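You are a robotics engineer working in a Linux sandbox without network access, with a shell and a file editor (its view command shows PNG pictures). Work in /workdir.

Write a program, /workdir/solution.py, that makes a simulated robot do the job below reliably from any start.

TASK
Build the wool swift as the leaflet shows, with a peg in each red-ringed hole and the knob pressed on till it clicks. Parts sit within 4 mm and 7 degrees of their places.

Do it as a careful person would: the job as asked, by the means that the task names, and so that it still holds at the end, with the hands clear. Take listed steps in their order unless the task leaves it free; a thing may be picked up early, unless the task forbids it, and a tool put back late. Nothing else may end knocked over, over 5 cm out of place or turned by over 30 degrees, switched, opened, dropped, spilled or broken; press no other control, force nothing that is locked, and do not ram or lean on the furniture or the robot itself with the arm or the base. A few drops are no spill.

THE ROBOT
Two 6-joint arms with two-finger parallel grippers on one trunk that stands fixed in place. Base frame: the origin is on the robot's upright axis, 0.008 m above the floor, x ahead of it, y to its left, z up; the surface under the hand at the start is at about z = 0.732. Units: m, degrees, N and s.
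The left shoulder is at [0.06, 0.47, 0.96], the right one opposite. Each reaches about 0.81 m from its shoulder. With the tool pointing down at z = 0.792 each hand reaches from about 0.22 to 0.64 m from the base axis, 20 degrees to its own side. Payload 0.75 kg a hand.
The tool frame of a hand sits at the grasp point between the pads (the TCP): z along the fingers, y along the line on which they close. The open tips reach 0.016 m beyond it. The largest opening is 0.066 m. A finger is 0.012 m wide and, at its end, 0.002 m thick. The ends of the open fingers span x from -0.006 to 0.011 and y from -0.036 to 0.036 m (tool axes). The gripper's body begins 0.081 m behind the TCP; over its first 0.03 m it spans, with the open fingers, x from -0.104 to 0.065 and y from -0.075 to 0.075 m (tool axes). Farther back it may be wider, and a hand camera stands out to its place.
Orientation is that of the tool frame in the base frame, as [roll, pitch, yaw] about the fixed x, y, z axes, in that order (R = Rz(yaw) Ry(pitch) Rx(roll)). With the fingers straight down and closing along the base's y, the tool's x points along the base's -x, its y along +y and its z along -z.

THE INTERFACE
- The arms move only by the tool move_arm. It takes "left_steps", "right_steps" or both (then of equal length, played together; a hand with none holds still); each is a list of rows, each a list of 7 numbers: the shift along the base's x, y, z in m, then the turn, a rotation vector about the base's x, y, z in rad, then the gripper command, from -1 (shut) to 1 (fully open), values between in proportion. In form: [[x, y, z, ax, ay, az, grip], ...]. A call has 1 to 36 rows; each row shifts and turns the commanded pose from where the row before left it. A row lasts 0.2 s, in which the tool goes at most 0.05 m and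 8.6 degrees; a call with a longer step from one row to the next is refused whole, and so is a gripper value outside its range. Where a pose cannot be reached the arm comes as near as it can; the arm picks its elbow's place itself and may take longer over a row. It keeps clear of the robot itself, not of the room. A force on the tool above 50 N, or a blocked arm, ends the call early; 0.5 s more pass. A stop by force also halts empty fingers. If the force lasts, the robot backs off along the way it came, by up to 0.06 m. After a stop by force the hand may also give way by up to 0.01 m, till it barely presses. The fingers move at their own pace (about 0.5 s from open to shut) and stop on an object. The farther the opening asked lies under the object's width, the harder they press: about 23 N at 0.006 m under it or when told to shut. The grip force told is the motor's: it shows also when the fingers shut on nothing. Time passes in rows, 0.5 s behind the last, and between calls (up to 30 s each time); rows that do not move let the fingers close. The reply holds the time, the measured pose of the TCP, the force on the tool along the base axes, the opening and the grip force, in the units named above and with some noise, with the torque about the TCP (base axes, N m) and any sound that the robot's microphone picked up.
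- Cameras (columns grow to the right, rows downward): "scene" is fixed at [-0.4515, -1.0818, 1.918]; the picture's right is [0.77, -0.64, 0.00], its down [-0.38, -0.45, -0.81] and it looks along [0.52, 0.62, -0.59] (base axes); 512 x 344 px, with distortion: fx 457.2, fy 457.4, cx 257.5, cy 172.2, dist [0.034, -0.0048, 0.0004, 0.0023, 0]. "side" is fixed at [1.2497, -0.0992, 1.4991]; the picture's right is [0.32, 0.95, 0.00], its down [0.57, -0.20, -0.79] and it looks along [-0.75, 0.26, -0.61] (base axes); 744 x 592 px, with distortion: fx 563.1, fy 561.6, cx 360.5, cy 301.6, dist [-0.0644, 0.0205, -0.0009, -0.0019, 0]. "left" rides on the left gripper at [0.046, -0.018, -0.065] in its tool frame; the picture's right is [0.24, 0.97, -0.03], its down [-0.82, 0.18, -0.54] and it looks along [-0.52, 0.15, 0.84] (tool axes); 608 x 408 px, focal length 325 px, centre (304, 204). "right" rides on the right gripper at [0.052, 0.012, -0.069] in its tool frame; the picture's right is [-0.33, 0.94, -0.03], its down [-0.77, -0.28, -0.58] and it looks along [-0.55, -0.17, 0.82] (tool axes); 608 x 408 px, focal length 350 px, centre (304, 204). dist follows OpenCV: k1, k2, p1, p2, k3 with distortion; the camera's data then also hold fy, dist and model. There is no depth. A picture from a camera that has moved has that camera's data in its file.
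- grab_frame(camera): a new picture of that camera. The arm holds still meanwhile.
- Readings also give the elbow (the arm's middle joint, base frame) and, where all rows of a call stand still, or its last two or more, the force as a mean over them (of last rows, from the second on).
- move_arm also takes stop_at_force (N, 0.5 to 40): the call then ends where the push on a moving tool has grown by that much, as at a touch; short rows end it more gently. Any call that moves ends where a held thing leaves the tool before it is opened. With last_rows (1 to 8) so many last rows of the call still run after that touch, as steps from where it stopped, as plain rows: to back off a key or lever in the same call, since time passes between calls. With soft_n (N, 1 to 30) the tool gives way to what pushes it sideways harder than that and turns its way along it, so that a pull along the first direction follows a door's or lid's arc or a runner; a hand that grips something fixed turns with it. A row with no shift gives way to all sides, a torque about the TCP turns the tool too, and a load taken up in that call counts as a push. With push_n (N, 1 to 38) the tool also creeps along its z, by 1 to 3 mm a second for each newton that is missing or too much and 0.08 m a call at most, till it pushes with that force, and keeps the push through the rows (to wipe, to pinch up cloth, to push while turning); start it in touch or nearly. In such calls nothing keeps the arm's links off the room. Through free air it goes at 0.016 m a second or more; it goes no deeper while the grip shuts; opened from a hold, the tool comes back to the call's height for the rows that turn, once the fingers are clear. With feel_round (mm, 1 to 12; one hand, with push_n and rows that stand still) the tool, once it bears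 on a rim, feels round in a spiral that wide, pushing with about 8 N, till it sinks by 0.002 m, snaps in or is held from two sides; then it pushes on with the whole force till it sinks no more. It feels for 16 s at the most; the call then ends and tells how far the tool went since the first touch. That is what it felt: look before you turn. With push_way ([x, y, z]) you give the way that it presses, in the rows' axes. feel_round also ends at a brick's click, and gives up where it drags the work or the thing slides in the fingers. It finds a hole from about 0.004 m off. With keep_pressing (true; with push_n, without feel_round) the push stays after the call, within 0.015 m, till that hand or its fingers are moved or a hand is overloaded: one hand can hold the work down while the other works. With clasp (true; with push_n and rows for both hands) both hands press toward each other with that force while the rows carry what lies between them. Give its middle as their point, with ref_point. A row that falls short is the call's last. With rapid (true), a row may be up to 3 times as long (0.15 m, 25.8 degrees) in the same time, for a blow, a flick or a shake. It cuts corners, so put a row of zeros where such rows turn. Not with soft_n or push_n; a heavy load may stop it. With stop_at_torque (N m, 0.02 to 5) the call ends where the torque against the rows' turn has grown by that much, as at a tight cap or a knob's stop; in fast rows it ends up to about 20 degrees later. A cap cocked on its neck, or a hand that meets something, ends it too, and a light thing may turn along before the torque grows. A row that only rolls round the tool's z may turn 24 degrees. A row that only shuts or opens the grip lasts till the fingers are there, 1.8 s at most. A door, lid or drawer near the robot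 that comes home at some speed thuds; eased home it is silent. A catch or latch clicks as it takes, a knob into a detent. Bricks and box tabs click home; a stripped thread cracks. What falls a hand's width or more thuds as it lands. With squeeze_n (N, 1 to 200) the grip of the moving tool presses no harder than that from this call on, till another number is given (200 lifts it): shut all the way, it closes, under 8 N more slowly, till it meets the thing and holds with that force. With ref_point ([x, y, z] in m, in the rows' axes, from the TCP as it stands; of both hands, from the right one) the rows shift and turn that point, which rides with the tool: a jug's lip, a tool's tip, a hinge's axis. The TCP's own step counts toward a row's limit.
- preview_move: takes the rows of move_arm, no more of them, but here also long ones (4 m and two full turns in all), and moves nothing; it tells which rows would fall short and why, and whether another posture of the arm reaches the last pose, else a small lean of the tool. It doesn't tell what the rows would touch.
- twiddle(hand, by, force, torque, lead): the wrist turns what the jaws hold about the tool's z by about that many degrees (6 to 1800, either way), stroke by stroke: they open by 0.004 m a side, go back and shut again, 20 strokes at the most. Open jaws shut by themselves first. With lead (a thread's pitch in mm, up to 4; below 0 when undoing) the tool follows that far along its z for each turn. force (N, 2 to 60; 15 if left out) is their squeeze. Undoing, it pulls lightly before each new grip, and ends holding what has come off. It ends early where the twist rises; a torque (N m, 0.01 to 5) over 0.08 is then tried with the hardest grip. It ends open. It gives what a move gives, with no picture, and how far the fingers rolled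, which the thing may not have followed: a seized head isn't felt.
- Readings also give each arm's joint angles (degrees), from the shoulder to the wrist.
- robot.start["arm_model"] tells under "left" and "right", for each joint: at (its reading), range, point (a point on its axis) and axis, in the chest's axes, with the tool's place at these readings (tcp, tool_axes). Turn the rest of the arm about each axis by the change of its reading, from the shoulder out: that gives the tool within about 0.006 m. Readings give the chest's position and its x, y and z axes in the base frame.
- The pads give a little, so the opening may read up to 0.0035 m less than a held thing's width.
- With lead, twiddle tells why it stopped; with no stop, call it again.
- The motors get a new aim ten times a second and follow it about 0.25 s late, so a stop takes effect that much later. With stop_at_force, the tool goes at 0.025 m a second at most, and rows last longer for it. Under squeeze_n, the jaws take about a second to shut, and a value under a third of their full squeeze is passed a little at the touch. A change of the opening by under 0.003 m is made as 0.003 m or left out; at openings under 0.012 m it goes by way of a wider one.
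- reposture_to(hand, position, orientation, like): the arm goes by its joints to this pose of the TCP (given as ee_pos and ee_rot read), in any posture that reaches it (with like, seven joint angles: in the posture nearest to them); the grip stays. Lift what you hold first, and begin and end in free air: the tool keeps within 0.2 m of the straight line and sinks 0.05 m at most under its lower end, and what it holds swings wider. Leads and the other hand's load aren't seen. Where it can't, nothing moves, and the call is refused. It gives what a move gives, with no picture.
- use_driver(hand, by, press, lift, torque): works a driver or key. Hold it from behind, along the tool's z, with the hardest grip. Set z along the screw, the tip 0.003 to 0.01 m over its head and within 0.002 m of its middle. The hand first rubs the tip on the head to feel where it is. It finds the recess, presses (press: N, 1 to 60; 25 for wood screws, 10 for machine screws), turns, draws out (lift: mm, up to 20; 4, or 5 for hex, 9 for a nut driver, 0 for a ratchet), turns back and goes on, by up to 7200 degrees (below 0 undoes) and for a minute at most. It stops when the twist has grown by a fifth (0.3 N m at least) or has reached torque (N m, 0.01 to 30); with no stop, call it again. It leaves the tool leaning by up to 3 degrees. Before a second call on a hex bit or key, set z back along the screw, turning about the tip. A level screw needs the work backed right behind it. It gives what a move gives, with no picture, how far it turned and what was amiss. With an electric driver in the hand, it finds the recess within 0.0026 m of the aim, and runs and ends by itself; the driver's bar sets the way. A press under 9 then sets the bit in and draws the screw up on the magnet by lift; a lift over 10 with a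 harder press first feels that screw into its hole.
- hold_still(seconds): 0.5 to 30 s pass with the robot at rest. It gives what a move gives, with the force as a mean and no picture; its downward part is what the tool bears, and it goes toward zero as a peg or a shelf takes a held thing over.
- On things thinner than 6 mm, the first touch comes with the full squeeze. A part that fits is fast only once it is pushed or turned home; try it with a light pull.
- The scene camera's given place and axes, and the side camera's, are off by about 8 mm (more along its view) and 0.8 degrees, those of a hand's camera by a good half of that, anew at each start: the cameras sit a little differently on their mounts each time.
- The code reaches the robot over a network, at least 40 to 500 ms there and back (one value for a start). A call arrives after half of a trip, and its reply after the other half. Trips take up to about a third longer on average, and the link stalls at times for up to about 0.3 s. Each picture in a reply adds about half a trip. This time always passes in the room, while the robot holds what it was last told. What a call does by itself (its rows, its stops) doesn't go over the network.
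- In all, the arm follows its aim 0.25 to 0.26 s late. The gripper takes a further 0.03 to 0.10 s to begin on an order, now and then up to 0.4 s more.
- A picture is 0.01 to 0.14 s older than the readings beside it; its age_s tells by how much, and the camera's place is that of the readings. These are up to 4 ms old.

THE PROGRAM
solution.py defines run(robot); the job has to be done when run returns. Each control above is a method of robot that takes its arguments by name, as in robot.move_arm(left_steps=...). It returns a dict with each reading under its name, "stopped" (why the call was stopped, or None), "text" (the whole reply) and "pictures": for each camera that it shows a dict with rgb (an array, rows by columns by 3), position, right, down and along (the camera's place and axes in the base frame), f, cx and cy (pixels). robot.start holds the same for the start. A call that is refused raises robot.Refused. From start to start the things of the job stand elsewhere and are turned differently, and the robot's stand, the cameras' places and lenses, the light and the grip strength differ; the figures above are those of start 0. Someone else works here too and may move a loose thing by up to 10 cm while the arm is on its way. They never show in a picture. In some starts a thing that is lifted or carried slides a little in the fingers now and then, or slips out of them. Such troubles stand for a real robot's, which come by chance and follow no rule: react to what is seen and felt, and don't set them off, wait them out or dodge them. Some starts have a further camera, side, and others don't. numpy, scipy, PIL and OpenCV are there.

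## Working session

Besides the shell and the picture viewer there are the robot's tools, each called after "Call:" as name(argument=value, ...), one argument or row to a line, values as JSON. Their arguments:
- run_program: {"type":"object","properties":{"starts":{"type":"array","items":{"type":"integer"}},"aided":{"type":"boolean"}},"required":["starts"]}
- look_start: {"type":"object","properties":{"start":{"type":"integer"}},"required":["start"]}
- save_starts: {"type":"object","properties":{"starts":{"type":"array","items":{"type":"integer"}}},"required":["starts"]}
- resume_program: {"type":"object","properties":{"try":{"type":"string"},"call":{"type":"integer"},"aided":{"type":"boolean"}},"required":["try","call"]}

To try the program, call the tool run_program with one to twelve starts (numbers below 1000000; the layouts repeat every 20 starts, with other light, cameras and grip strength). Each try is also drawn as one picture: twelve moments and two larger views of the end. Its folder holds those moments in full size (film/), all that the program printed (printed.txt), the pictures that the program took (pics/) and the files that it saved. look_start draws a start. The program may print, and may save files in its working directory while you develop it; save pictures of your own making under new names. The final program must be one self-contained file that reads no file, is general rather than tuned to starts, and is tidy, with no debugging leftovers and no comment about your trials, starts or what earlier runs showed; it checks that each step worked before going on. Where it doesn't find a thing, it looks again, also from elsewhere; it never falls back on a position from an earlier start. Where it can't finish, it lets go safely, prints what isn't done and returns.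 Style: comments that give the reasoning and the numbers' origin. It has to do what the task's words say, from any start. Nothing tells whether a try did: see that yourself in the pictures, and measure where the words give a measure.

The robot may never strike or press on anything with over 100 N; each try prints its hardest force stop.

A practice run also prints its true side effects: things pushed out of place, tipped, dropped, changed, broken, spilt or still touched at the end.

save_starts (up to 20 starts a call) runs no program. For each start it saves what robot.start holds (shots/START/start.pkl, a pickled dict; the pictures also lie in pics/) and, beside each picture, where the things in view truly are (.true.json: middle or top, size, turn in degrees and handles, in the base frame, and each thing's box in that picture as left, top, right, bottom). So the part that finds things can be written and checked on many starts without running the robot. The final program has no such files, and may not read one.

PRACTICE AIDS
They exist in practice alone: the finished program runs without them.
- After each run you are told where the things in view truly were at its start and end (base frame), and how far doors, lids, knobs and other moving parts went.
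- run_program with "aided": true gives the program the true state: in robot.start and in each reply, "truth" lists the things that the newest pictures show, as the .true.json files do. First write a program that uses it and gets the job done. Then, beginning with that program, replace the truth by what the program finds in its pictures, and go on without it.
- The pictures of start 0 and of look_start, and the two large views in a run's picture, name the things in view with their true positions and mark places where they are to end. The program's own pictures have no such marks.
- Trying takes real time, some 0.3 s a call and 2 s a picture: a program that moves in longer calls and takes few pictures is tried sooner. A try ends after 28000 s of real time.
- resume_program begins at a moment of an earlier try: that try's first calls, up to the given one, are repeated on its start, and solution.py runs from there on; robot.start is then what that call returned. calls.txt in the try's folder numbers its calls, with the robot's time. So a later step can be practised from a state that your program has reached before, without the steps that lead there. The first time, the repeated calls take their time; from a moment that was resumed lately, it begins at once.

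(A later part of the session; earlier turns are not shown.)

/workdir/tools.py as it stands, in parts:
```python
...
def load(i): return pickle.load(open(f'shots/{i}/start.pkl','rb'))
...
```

```bash
cd /workdir && cat f3.py an3.py replay.py show.py tools.py exp3.py; ls; ls runs shots | head -60; grep -v -e candidate -e refit runs/008_start0/trace.txt | cut -c1-200 | tail -110
```

```text
# offline take_stock + planning on recorded surveys
import sol as S, numpy as np, sys, time
from replay import *
from tools import *
for run in sys.argv[1:]:
    print('==',run); t0=time.time()
    arms,V,z=calibrated(S,run); V=V[:28]
    B=S.Builder(Replay(run)); B.arms=arms; B.level=z
    def sv(): B.find_board(V); return V
    B.survey=sv; B.seek=lambda p:print('SEEK',p.name)
    try:
        B.take_stock(); print('t',time.time()-t0); B.site=B.choose_site()
        for p in B.parts:
            t0=time.time(); seat=B.seat_of(p); c,pl=B.plan_grip(p,seat.pose,arms)
            if pl: a,g,play,take,put=pl; print('plan',p.name,a.name,round(c,2),(S.apply(g,S.PAD)*1e3).round(),round(np.arcsin(g[0,2])/S.DEG),play,(a.joints_for(take)/S.DEG).round(),(a.joints_for(put)/S.DEG).round(),'t %.1f'%(time.time()-t0))
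            else: print('plan',p.name,'NONE')
            p.pose=seat.pose
    except Exception as e:
        import traceback; traceback.print_exc()
import re,sys,numpy as np
txt=''.join(open(f).read() for f in sys.argv[1:])
for blk in txt.split('== ')[1:]:
    L=blk.split('\n'); print(L[0],[l for l in L if 'SEEK' in l or 'NONE' in l or 'Error' in l],[l[4:] for l in L if ' site' in l])
    num=lambda s:[float(x) for x in re.findall(r'-?\d+\.?\d*(?:e-?\d+)?',s)]
    for key in('arm','foot','peg','knob','bush','spindle'):
        F=[num(l[l.index(' ['):]) for l in L if 'found' in l and key in l]; C=[(num(l[l.index(' ['):]),l.endswith('True')) for l in L if 'candidate' in l and key in l]
        bad=[c for c in C if all(np.hypot(c[0][0]-f[0],c[0][1]-f[1])>(.1 if key in('arm','foot') else .02) for f in F)]
        bad.sort(key=lambda c:-c[0][5]); w=min(F,key=lambda f:f[4]) if F else None; col=[c[0][7:] for c in C if w and c[0][4]==w[3]]
        print(f'   {key:8} true',w and w[3:],col[:1],' false',[(c[0][4:],c[1]) for c in bad[:1]])
import pickle,glob,cv2,numpy as np
class End(BaseException): pass
class Replay:
    class Refused(Exception): pass
    def __init__(s,d,stop=None):
        s.start,s.log=pickle.load(open(glob.glob(f'runs/{d}/log.pkl')[0],'rb')); s.i=0; s.stop=stop or len(s.log)
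    def __getattr__(s,n):
        if n.startswith('__'): raise AttributeError(n)
        def g(**k):
            if s.i>=s.stop: raise End()
            m,_,r=s.log[s.i]
            if m!=n: print('replay diverged at',s.i,m,n); raise End()
            s.i+=1; r=dict(r); r['pictures']={a:{**p,'rgb':cv2.imdecode(p['rgb'],1)} for a,p in r['pictures'].items()}
            return r
        return g
def views_of(S,d,stop=None):
    """all views of a run, without running its logic"""
    R=Replay(d,stop); arms={h:S.Arm(R,h) for h in('left','right')}; V=[]; arms['left'].other=arms['right']; arms['right'].other=arms['left']
    while R.i<R.stop:
        n,k,r=R.log[R.i]
        if n=='grab_frame' and k['camera'] in arms:
            v=S.View(arms[k['camera']]); v.call=R.i; v.state={h:(a.joints.copy(),a.gap) for h,a in arms.items()}; v.truth=r.get('truth'); V.append(v)
        else:
            R.i+=1
            if 'left_ee_pos' in r:
                for a in arms.values(): a.read(r)
    return list(arms.values()),V
def calibrated(S,d,stop=None):
    import os
    arms,V=views_of(S,d,stop); f=glob.glob(f'runs/{d}')[0]+'/cal.pkl'
    if not os.path.exists(f):
        z,_=S.calibrate(arms,V[:28],0.75); pickle.dump((z,[a.errors for a in arms]),open(f,'wb'))
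    z,c=pickle.load(open(f,'rb'))
    for a,x in zip(arms,c): a.set_errors(x)
    for v in V: v.place()
    return arms,V,z
# show.py run #n... : overlay of recorded fits;  show.py run c12 c13: plain pictures by call
import sol as S, numpy as np, sys, pickle, glob, cv2
from tools import *
d=glob.glob('runs/'+sys.argv[1])[0]; st,log=pickle.load(open(d+'/log.pkl','rb')); sh=pickle.load(open(d+'/show.pkl','rb')); ims=[]
def pic(c): p=list(log[c][2]['pictures'].values())[0]; return p,cv2.imdecode(p['rgb'],1)
for a in sys.argv[2:]:
    if a[0]=='c':
        lo,_,hi=a[1:].partition('-')
        for c in range(int(lo),int(hi or lo)+1):
            if log[c][0]=='grab_frame': im=cv2.resize(pic(c)[1][::-1,::-1],(500,336),interpolation=cv2.INTER_AREA); cv2.putText(im,str(c),(3,14),0,.5,(255,0,255)); ims.append(im)
        continue
    name,vs,edges,planes,T=sh[int(a)]; s=S.Shape.__new__(S.Shape); s.edges,s.planes=edges,planes
    for c,P in vs[-3:]:
        p,rgb=pic(c); v=S.View.__new__(S.View); v.rgb=rgb; v.pose=P; v.eye=P[:3,3]; v.focal=p['f']; v.centre=np.array([p['cx'],p['cy']])-.5; v.size=np.array(rgb.shape[1::-1]); v.screens=[]
        u=v.project(S.apply(T,edges[:,0])); u=u[v.frames(u)]
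        if not len(u): u=np.array([[0,0],[608,408.]])
        k=float(np.clip(min((np.array([500,336])/(np.ptp(u,axis=0)+50))),.82,4)); im=draw(S,v,[(s,T)],k)
        im=cv2.getRectSubPix(im,(500,336),tuple(np.clip((u.min(0)+u.max(0))/2*k,[250,168],v.size*k-[250,168])))[::-1,::-1].copy(); cv2.putText(im,f'{a}:{c}',(3,14),0,.5,(255,0,255)); ims.append(im)
save('v/a.png',grid(ims,3 if len(ims)!=4 else 2))
import pickle,json,glob,cv2,numpy as np
def load(i): return pickle.load(open(f'shots/{i}/start.pkl','rb'))
def truth(i):
    out=[]
    for f in sorted(glob.glob(f'shots/{i}/pics/*.true.json')):
        for t in json.load(open(f))['things']:
            if not any(o['name']==t['name'] and o['centre']==t['centre'] for o in out): out.append(t)
    return out
def save(n,im): cv2.imwrite(n,cv2.cvtColor(np.ascontiguousarray(im),cv2.COLOR_RGB2BGR))
def grid(ims,c):
    h=max(i.shape[0] for i in ims);w=max(i.shape[1] for i in ims)
    r=(len(ims)+c-1)//c
    o=np.zeros((r*h,c*w,3),np.uint8)
    for k,i in enumerate(ims): o[k//c*h:k//c*h+i.shape[0],k%c*w:k%c*w+i.shape[1]]=i
    return o
def draw(S,v,bodies,k=2,im=None,col=(0,0,255)):
    if im is None: im=cv2.resize(v.rgb,None,fx=k,fy=k,interpolation=cv2.INTER_CUBIC)
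    for sh,T in bodies:
        e=S.apply(S.inverse(T),v.eye); m,s=sh.outline(e); ok=v.shows(S.apply(T,m),[b for b in bodies if b[1] is not T])
        ok&=~sh.hides(m+S.unit(e-m)*.0015,e,-.0003)
        a=(v.project(S.apply(T,m[ok]-s[ok]*.2))+.5)*k-.5; b=(v.project(S.apply(T,m[ok]+s[ok]*.2))+.5)*k-.5
        for p,q in zip(a,b): cv2.line(im,tuple((p*16).astype(int)),tuple((q*16).astype(int)),col,1,cv2.LINE_AA,4)
    return im
def alltruth(V):
    out=[]
    for v in V:
        for t in v.truth or []:
            if not any(o['name']==t['name'] and np.linalg.norm(np.array(o['centre'])-t['centre'])<.004 for o in out): out.append(t)
    return out
def run(robot):
    class R: pass
    r=R(); r.start=dict(robot.start); r.start['pictures']=robot.grab_frame(camera='right')['pictures']; r.move_arm=robot.move_arm
    a=Arm(r,'right'); a.opening=0; q=a.joints.copy(); T=a.forward(q); K=np.array([43,265,227,78,37,10.4]); p=np.array([10,0,16])*MM
    def jac(pt): return np.array([np.r_[apply(U:=a.forward(q+d),pt)-apply(T,pt),rotvec(U[:3,:3]@T[:3,:3].T)] for d in 1e-4*np.eye(6)])/1e-4
    X=[];Y=[]
    for F in (0,2,4,6,8,10,12,14,17,20,24,28,20,12,4,0):
        a.trim=jac(p)[:,2]*-F/K; a.play(a.row_to(q)+[np.zeros(6)]*3); f=np.r_[a.reply['right_contact_force'],a.reply['right_torque']]
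        X.append(q+a.trim-a.joints); Y.append(jac(np.zeros(3))@f); trace(F,(apply(a.tool,p)-apply(T,p))/MM,f[:3],(a.joints-q)/DEG,a.trim/DEG)
    X=np.array(X);Y=np.array(Y)
    for j in range(6): trace(j,np.polyfit(X[:,j],Y[:,j],1)[0],np.corrcoef(X[:,j],Y[:,j])[0,1])
an1.py
an2.py
an3.py
build.py
dev_rec.py
ed.py
exp1.py
exp2.py
exp3.py
f1.py
f2.py
f3.py
f4.py
fing.pkl
kin.py
m1.py
m2.py
m3.py
m4.py
o1
o2
pics
replay.py
runs
sfm.py
shots
show.py
sol.py
solution.py
src
start0
t1.py
t2.py
t3.py
t4.py
t5.py
t6.py
t7.py
t8.py
t9.py
tools.py
v
runs:
002_start0
003_start0
003_start1
003_start12
003_start2
004_start3
005_start23
005_start25
005_start29
005_start36
005_start37
005_start38
006_start0
007_start0
008_start0
009_start0

shots:
0
1
10
11
12
13
14
15
16
17
18
19
2
3
4
5
6
7
8
9
[159]    lower 13.837 [ 0.706 -0.017] [-3.6, -5.6, 0.6]
[160]    lower 9.749 [1.026 0.729] [-2.1, -2.9, 2.4]
[161]    lower 6.75 [0.621 0.243] [-1.0, -1.9, 3.1]
[162]    lower 3.85 [ 0.619 -0.045] [-1.5, -1.9, 1.7]
[163]    lower 3.846 [ 0.257 -0.41 ] [-3.2, -4.5, 6.0]
[164]    lower 3.934 [-0.7 -1.4] [0.0, 0.3, 7.8]
[165]    lower 3.421 [-1.8 -2.7] [2.4, 5.4, 15.1]
[166]    lower 2.616 [-2.2 -3.3] [2.8, 4.9, 16.3]
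[167]    lower 2.516 [-2.2 -2.6] [-1.1, 0.0, 11.6]
[168]    lower 2.419 [-2.1 -2.2] [2.0, 3.0, 13.6]
[169]    lower 2.318 [-2.1 -2.5] [-4.6, -7.4, 16.5]
[170]    lower 2.215 [-2.4 -3.1] [-0.8, -1.0, 19.9]
[175] placed spindle [np.True_, np.True_, np.True_] [-0.2 -0.5  3.6]
[180] grip bush right cost 1.98 at [ 0.   0.  13.5] lean 10.0 play 20.0 take [ 32.7  24.4 122.3 -19.1  32.6  97.3] put [55.2 50.4 63.9 -1.9 55.9 11.3]
[190] take miss [-0.157 -0.637 -0.153]
[191] gap 34.8 36.369
[196] hold bush support 0.462 state [-0.607 -0.015  0.665  0.292  0.097 -0.036  0.   ] doubt 0.324 #32
[198]    lower 41.366 [ 0.576 -0.151] [0.0, 0.8, 2.5]
[199]    lower 36.974 [-0.063  0.725] [-0.6, -0.3, 2.5]
[200]    lower 34.175 [-0.648  0.344] [-0.7, 0.2, 3.0]
[201]    lower 31.177 [-0.684  0.424] [-0.6, -0.3, 2.5]
[202]    lower 28.58 [-0.196  0.823] [-0.8, 0.0, 3.0]
[203]    lower 26.28 [-0.488  0.434] [1.5, 1.2, 3.1]
[204]    lower 23.38 [-0.117  0.203] [2.2, 1.8, 3.4]
[205]    lower 19.485 [0.514 0.751] [-1.5, -4.4, 3.0]
[206]    lower 14.391 [0.9 1.3] [-7.0, -10.5, 2.8]
[207]    lower 13.281 [-1.4 -1.9] [-1.2, -2.6, 1.8]
[208]    lower 10.687 [ 0.112 -0.325] [0.6, 2.3, 2.8]
[209]    lower 8.09 [1.001 0.027] [0.0, 1.4, 2.8]
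[210]    lower 4.492 [ 0.731 -0.245] [0.0, -1.0, 3.0]
[211]    lower 0.798 [0.933 0.472] [-2.7, -3.0, 2.4]
[212]    lower -0.501 [0.743 0.388] [-6.2, -9.5, 4.9]
[213]    lower -0.603 [ 0.264 -0.037] [-7.9, -11.9, 7.5]
[214]    lower -0.806 [-0.685 -1.146] [-9.2, -13.5, 11.5]
[219] placed bush [np.True_, np.True_, np.True_] [ 0.395 -0.266 -0.499]
[224] grip light arm left cost 0.761 at [-30.4   0.   13.6] lean 0.0 play 18.0 take [ 28.5  18.6 132.6   0.9  27.8  46.1] put [ 52.9  50.8  59.5   1.   68.7 -38.7]
[235] take miss [-0.61   0.211  0.851]
[236] gap 28.4 28.712
[241] hold light arm support 0.526 state [-0.044  0.114 -0.484 -0.142 -0.258 -0.246  0.   ] doubt 0.194 #43
[248]    lower 29.308 [-0.722  0.688] [4.7, -7.0, 1.0]
[249]    lower 28.012 [-0.502  0.8  ] [3.2, -3.6, 2.9]
[250]    lower 25.386 [-0.071 -0.239] [-1.7, 2.4, 0.8]
[251]    lower 23.546 [0.201 0.105] [1.3, 0.2, 3.1]
[252]    lower 21.483 [-0.109  0.423] [2.5, -2.5, 2.5]
[253]    lower 18.234 [0.916 0.248] [-0.3, 0.0, 2.8]
[254]    lower 15.672 [ 0.317 -0.231] [2.9, -3.4, 2.5]
[255]    lower 12.87 [ 0.156 -0.848] [2.1, -3.5, 2.1]
[256]    lower 8.042 [ 0.4 -1.7] [-4.3, 7.8, 1.0]
[257]    lower 5.021 [-0.083 -0.861] [-5.7, 7.8, 2.2]
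[258]    lower 2.421 [-0.445 -0.482] [-4.0, 5.5, 2.0]
[259]    lower 1.247 [-0.751  0.531] [2.5, -2.3, 3.4]
[260]    lower -0.314 [-0.256  0.86 ] [8.2, -8.7, 10.4]
[261]    lower -0.274 [-0.396  0.997] [5.3, -5.1, 12.0]
[262]    lower -0.332 [-0.7  1.4] [5.5, -6.1, 13.6]
[267] placed light arm [np.True_, np.True_, np.True_] [0.143 0.531 0.254]
[272] grip dark arm left cost 1.068 at [30.4  0.  13.6] lean -10.0 play 18.0 take [  3.3  27.3 116.1   5.1  45.2  16.9] put [  60.6   48.2   65.3   -8.8   61.  -116.4]
[279] take miss [ 0.067  0.275 -0.397]
[280] gap 28.5 28.712
[285] hold dark arm support 0.553 state [-0.354 -0.049  0.306  0.154 -0.627  0.106  0.   ] doubt 0.195 #54
[288]    lower 29.504 [-0.123  1.014] [0.3, -1.0, 2.8]
[289]    lower 24.513 [ 0.738 -0.587] [1.5, -3.3, 2.9]
[290]    lower 19.053 [ 0.78  -0.605] [-0.7, 0.5, 1.2]
[291]    lower 15.894 [ 0.55  -0.271] [0.0, -0.5, 3.2]
[292]    lower 12.086 [0.257 0.222] [0.7, -2.6, 2.5]
[293]    lower 10.217 [-0.862  0.334] [1.4, -2.6, 3.8]
[294]    lower 6.56 [-0.524 -0.648] [-1.2, 1.3, 2.0]
[295]    lower 3.516 [-0.291 -1.129] [1.5, -2.6, 3.0]
[296]    lower 0.178 [ 0.165 -0.959] [0.5, 0.1, 3.2]
[297]    lower 0.235 [-0.072 -0.17 ] [0.1, -0.7, 5.5]
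[298]    lower 0.145 [-0.346  0.318] [1.1, -0.2, 8.4]
[303] placed dark arm [np.True_, np.True_] [-1.11   0.548 -0.446]
[308] grip knob right cost 2.591 at [ 0.  0. 15.] lean 40.0 play 20.0 take [ 42.3  60.8  55.3 -42.2  60.9  95.7] put [ 45.3  39.   88.5  54.4  34.1 -86.2]
[315] take miss [-0.116  0.161  0.249]
[316] gap 27.6 28.712
[321] hold knob support 0.621 state [-0.2 -0.  -0.6 -0.  -2.8  0.   0. ] doubt 0.536 #63
[324]    lower 9.354 [0.114 0.104] [-4.7, -5.5, 3.4]
[325]    lower 8.46 [-0.774 -0.7  ] [-0.6, -1.0, 3.6]
[326]    lower 6.458 [-0.374 -0.45 ] [1.4, 0.8, 3.6]
[327]    lower 4.855 [ 0.152 -0.167] [-2.9, -3.2, 5.2]
[328]    lower 4.656 [ 0.227 -0.736] [-1.7, -3.5, 6.6]
[329]    lower 4.56 [-0.7 -2.5] [-0.4, -1.2, 8.0]
[330]    lower 4.264 [-1.3 -3. ] [-1.5, -1.9, 11.3]
[331]    lower 3.866 [-1.4 -2.9] [-2.8, -1.7, 13.7]
[332] press 10 [1.4 2.9 3.9] [0.6, 2.4, 12.2] 0.028
[333] REPLY move_arm None ['heard: snap']
[333] press 20 [2.7 5.9 2.3] [-4.6, -3.0, 20.7] 0.028
[334] press 30 [ 3.2 10.  -2.4] [-13.2, -14.9, 33.7] 0.028
[335] REPLY move_arm stopped in row 4 (right hand): the force on the tool passed its limit at 50 N (the readings are from after the stop); the commanded pose is now the measured one ['stops so far: 1,
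[335] SETBACK the right arm was stopped: stopped in row 4 (right hand): the force on the tool passed its limit at 50 N (the readings are from after the stop); the commanded pose is now the measured on
[335] Traceback (most recent call last):
  File "solution.py", line 1632, in run
    try: _run(_Rec(robot))
         ~~~~^^^^^^^^^^^^^
  File "solution.py", line 1599, in run
    Builder(robot).build()
    ~~~~~~~~~~~~~~~~~~~~^^
  File "solution.py", line 1588, in build
    self.mount(part)
    ~~~~~~~~~~^^^^^^
  File "solution.py", line 1567, in mount
    self.press_knob(arm)
    ~~~~~~~~~~~~~~~^^^^^
  File "solution.py", line 1552, in press_knob
    arm.play([np.zeros(6)] * 6, push_n=push, push_way=[0, 0, -1])
    ~~~~~~~~^^^^^^^^^^^^^^^^^^^^^^^^^^^^^^^^^^^^^^^^^^^^^^^^^^^^^
  File "solution.py", line 445, in play
    raise Setback(f"the {self.name} arm was stopped: {self.reply['stopped']}")
<run_path>.Setback: the right arm was stopped: stopped in row 4 (right hand): the force on the tool passed its limit at 50 N (the readings are from after the stop); the commanded pose is now the measu

[335] real time 646.483 cpu 68.661
```

```bash
cd /workdir && ls runs/008_start0 runs/008_start0/film; cat runs/009_start0/trace.txt | cut -c1-220; python - <<'E'
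import pickle
st,log=pickle.load(open('runs/008_start0/log.pkl','rb'))
print(log[332][2]['text']); print([k for k in log[332][2]])
print(log[334][2]['text'][-900:])
st,log=pickle.load(open('runs/006_start0/log.pkl','rb'))
for n,k,r in log:
    ex=[l for l in r['text'].split('\n') if not l.startswith(('t:','left_','right_','chest','left joints','right joints','taken'))]
    if ex: print(n,r.get('stopped'),ex)
E
```

```text
runs/008_start0:
calls.txt
film
film.png
log.pkl
pics
printed.txt
show.pkl
solution.py
trace.txt

runs/008_start0/film:
00_0s.png
01_24s.png
02_46s.png
03_74s.png
04_104s.png
05_156s.png
06_193s.png
07_228s.png
08_289s.png
09_359s.png
10_426s.png
11_517s.png
[2] 0 [-0.075  0.333 -0.097] [-1.4 -1.   5.1] [ 0.022  0.011  0.051  0.207 -0.116 -0.256] [ 0. -0. -0.  0. -0.  0.]
[3] 2 [ 0.022  0.565 -0.194] [ 0.4 -0.7  6.1] [-0.01   0.071  0.005  0.415 -0.067 -0.537] [-0.     0.246  0.168 -0.104  0.077 -0.001]
[4] 4 [-0.3    0.598 -0.291] [1.4 0.4 8.6] [-0.002  0.032  0.154  0.685 -0.19  -0.637] [-0.     0.492  0.336 -0.208  0.153 -0.002]
[5] 6 [-0.475  0.565 -0.594] [ 3.5  2.8 10.7] [ 0.05   0.037  0.166  0.509 -0.25  -0.539] [-0.     0.737  0.505 -0.312  0.23  -0.002]
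[6] 8 [-0.775  0.698 -0.591] [ 3.   3.5 12.5] [ 0.061  0.007  0.274  0.753 -0.33  -0.762] [-0.     0.983  0.673 -0.416  0.306 -0.003]
[7] REPLY move_arm None ['heard: snap']
[7] 10 [-0.6  0.1 -1.6] [ 4.6  3.3 13.9] [ 0.037  0.115  0.197  0.47  -0.258 -0.485] [-0.   1.2  0.8 -0.5  0.4 -0. ]
[8] 12 [-0.8 -1.  -2. ] [ 5.   3.6 15.9] [-0.062  0.083  0.305  0.453 -0.074 -0.66 ] [-0.   1.5  1.  -0.6  0.5 -0. ]
[9] 14 [-0.6 -1.  -2.1] [ 6.4  5.5 16.5] [-0.044  0.069  0.356  0.447 -0.229 -0.497] [-0.   1.7  1.2 -0.7  0.5 -0. ]
[10] 17 [-1.1 -2.  -2.7] [ 3.7  3.  17.3] [-0.059  0.074  0.339 -0.001  0.028 -0.379] [-0.   2.1  1.4 -0.9  0.7 -0. ]
[11] 20 [-2.6 -4.1 -4.9] [ 5.8  4.8 18.7] [-0.2  0.   1.   0.9  0.  -1.7] [-0.   2.5  1.7 -1.   0.8 -0. ]
[12] 24 [-2.8 -4.5 -5.4] [ 5.4  4.3 22. ] [-0.159  0.056  0.914  0.337  0.017 -0.807] [-0.   2.9  2.  -1.2  0.9 -0. ]
[13] 28 [-3.2 -4.7 -6.5] [ 5.   4.6 25.1] [-0.088  0.122  0.942  0.072 -0.07  -0.814] [-0.   3.4  2.4 -1.5  1.1 -0. ]
[14] 20 [-3.1 -4.7 -6.5] [ 4.4  3.6 19. ] [-0.115  0.117  1.001  0.295 -0.131 -0.88 ] [-0.   2.5  1.7 -1.   0.8 -0. ]
[15] 12 [-2.9 -4.5 -6.4] [-2.5 -3.7 13.3] [-0.128  0.166  0.883  0.244 -0.036 -0.739] [-0.   1.5  1.  -0.6  0.5 -0. ]
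[16] 4 [-2.8 -4.1 -6.4] [-0.4 -2.5  5.1] [-0.096  0.175  0.913  0.41  -0.199 -0.866] [-0.     0.492  0.336 -0.208  0.153 -0.002]
[17] 0 [-2.7 -3.7 -6.3] [-7.3 -9.1  1.6] [ 0.01   0.19   0.763 -0.116 -0.244 -0.133] [ 0. -0. -0.  0. -0.  0.]
[17] 0 -144.185 -0.417
[17] 1 -231.827 -0.966
[17] 2 -359.482 -0.958
[17] 3 -68.821 -0.892
[17] 4 -175.832 -0.847
[17] 5 -5.117 -0.35
[17] real time 67.026 cpu 0.722
t: 514.4
left_ee_pos: [0.3909, 0.0883, 0.9285]
left_ee_rot: [178.4, 40.3, 94.7]
left_contact_force: [-6.7, 6.3, 1.1]
left_mean force: [-6.91, 6.47, 1.26]
left_torque: [0.1, 0.23, -0.21]
left_finger_gap: 0.066
left_finger_force: 0.0
left_joint angles: [38.9, 16.8, 0.0, 102.9, 46.1, 38.5, -77.4]
left_elbow: [0.172, 0.3801, 1.23]
right_ee_pos: [0.3959, 0.0015, 0.8227]
right_ee_rot: [-179.1, 38.6, -89.5]
right_contact_force: [-4.6, -3.0, 20.7]
right_mean force: [-2.41, -1.84, 17.9]
right_torque: [-0.11, 0.27, 0.17]
right_finger_gap: 0.0277
right_finger_force: 23.0
right_joint angles: [46.1, 39.6, 0.0, 85.9, 48.9, 34.4, -80.7]
right_elbow: [0.225, -0.2991, 1.1531]
right joints allow a turn about the tool's z of: [250.0, -90.0]
chest position: [-0.0003, -0.0, 0.9601]
chest axes: [[1.0, 0.0, 0.0003], [0.0, 1.0, 0.0], [-0.0003, 0.0, 1.0]]
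heard: snap
['stopped', 'text', 't', 'left_ee_pos', 'left_ee_rot', 'left_contact_force', 'left_mean force', 'left_torque', 'left_finger_gap', 'left_finger_force', 'left_joint angles', 'left_elbow', 'right_ee_pos', 'right_ee_rot', 'right_contact_force', 'right_mean force', 'right_torque', 'right_finger_gap', 'right_finger_force', 'right_joint angles', 'right_elbow', "right joints allow a turn about the tool's z of", 'chest position', 'chest axes', 'heard', 'truth', 'pictures']

left_torque: [-0.07, -0.04, 0.1]
left_finger_gap: 0.066
left_finger_force: 0.1
left_joint angles: [38.9, 16.8, 0.0, 102.9, 46.1, 38.5, -77.4]
left_elbow: [0.172, 0.3801, 1.23]
right_ee_pos: [0.3973, 0.0067, 0.8182]
right_ee_rot: [-179.7, 40.6, -90.7]
right_contact_force: [-2.7, -4.2, 4.4]
right_mean force: [-15.57, -18.74, 36.73]
right_torque: [0.01, 0.06, -0.18]
right_finger_gap: 0.0276
right_finger_force: 23.3
right_joint angles: [46.0, 40.7, 0.0, 85.8, 53.6, 33.4, -84.1]
right_elbow: [0.227, -0.2969, 1.1488]
right joints allow a turn about the tool's z of: [260.0, -90.0]
chest position: [-0.0001, -0.0001, 0.9601]
chest axes: [[1.0, 0.0, 0.0002], [0.0, 1.0, 0.0001], [-0.0002, -0.0001, 1.0]]
stops so far: 1, the hardest at 50 N
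stopped in row 4 (right hand): the force on the tool passed its limit at 50 N (the readings are from after the stop); the commanded pose is now the measured one
move_arm None ["right hand out of reach, approached as far as the arm can: row 3 (row 3: the arm can't take that pose from this posture; short by 0.006 m and 0.0 degrees)"]
```

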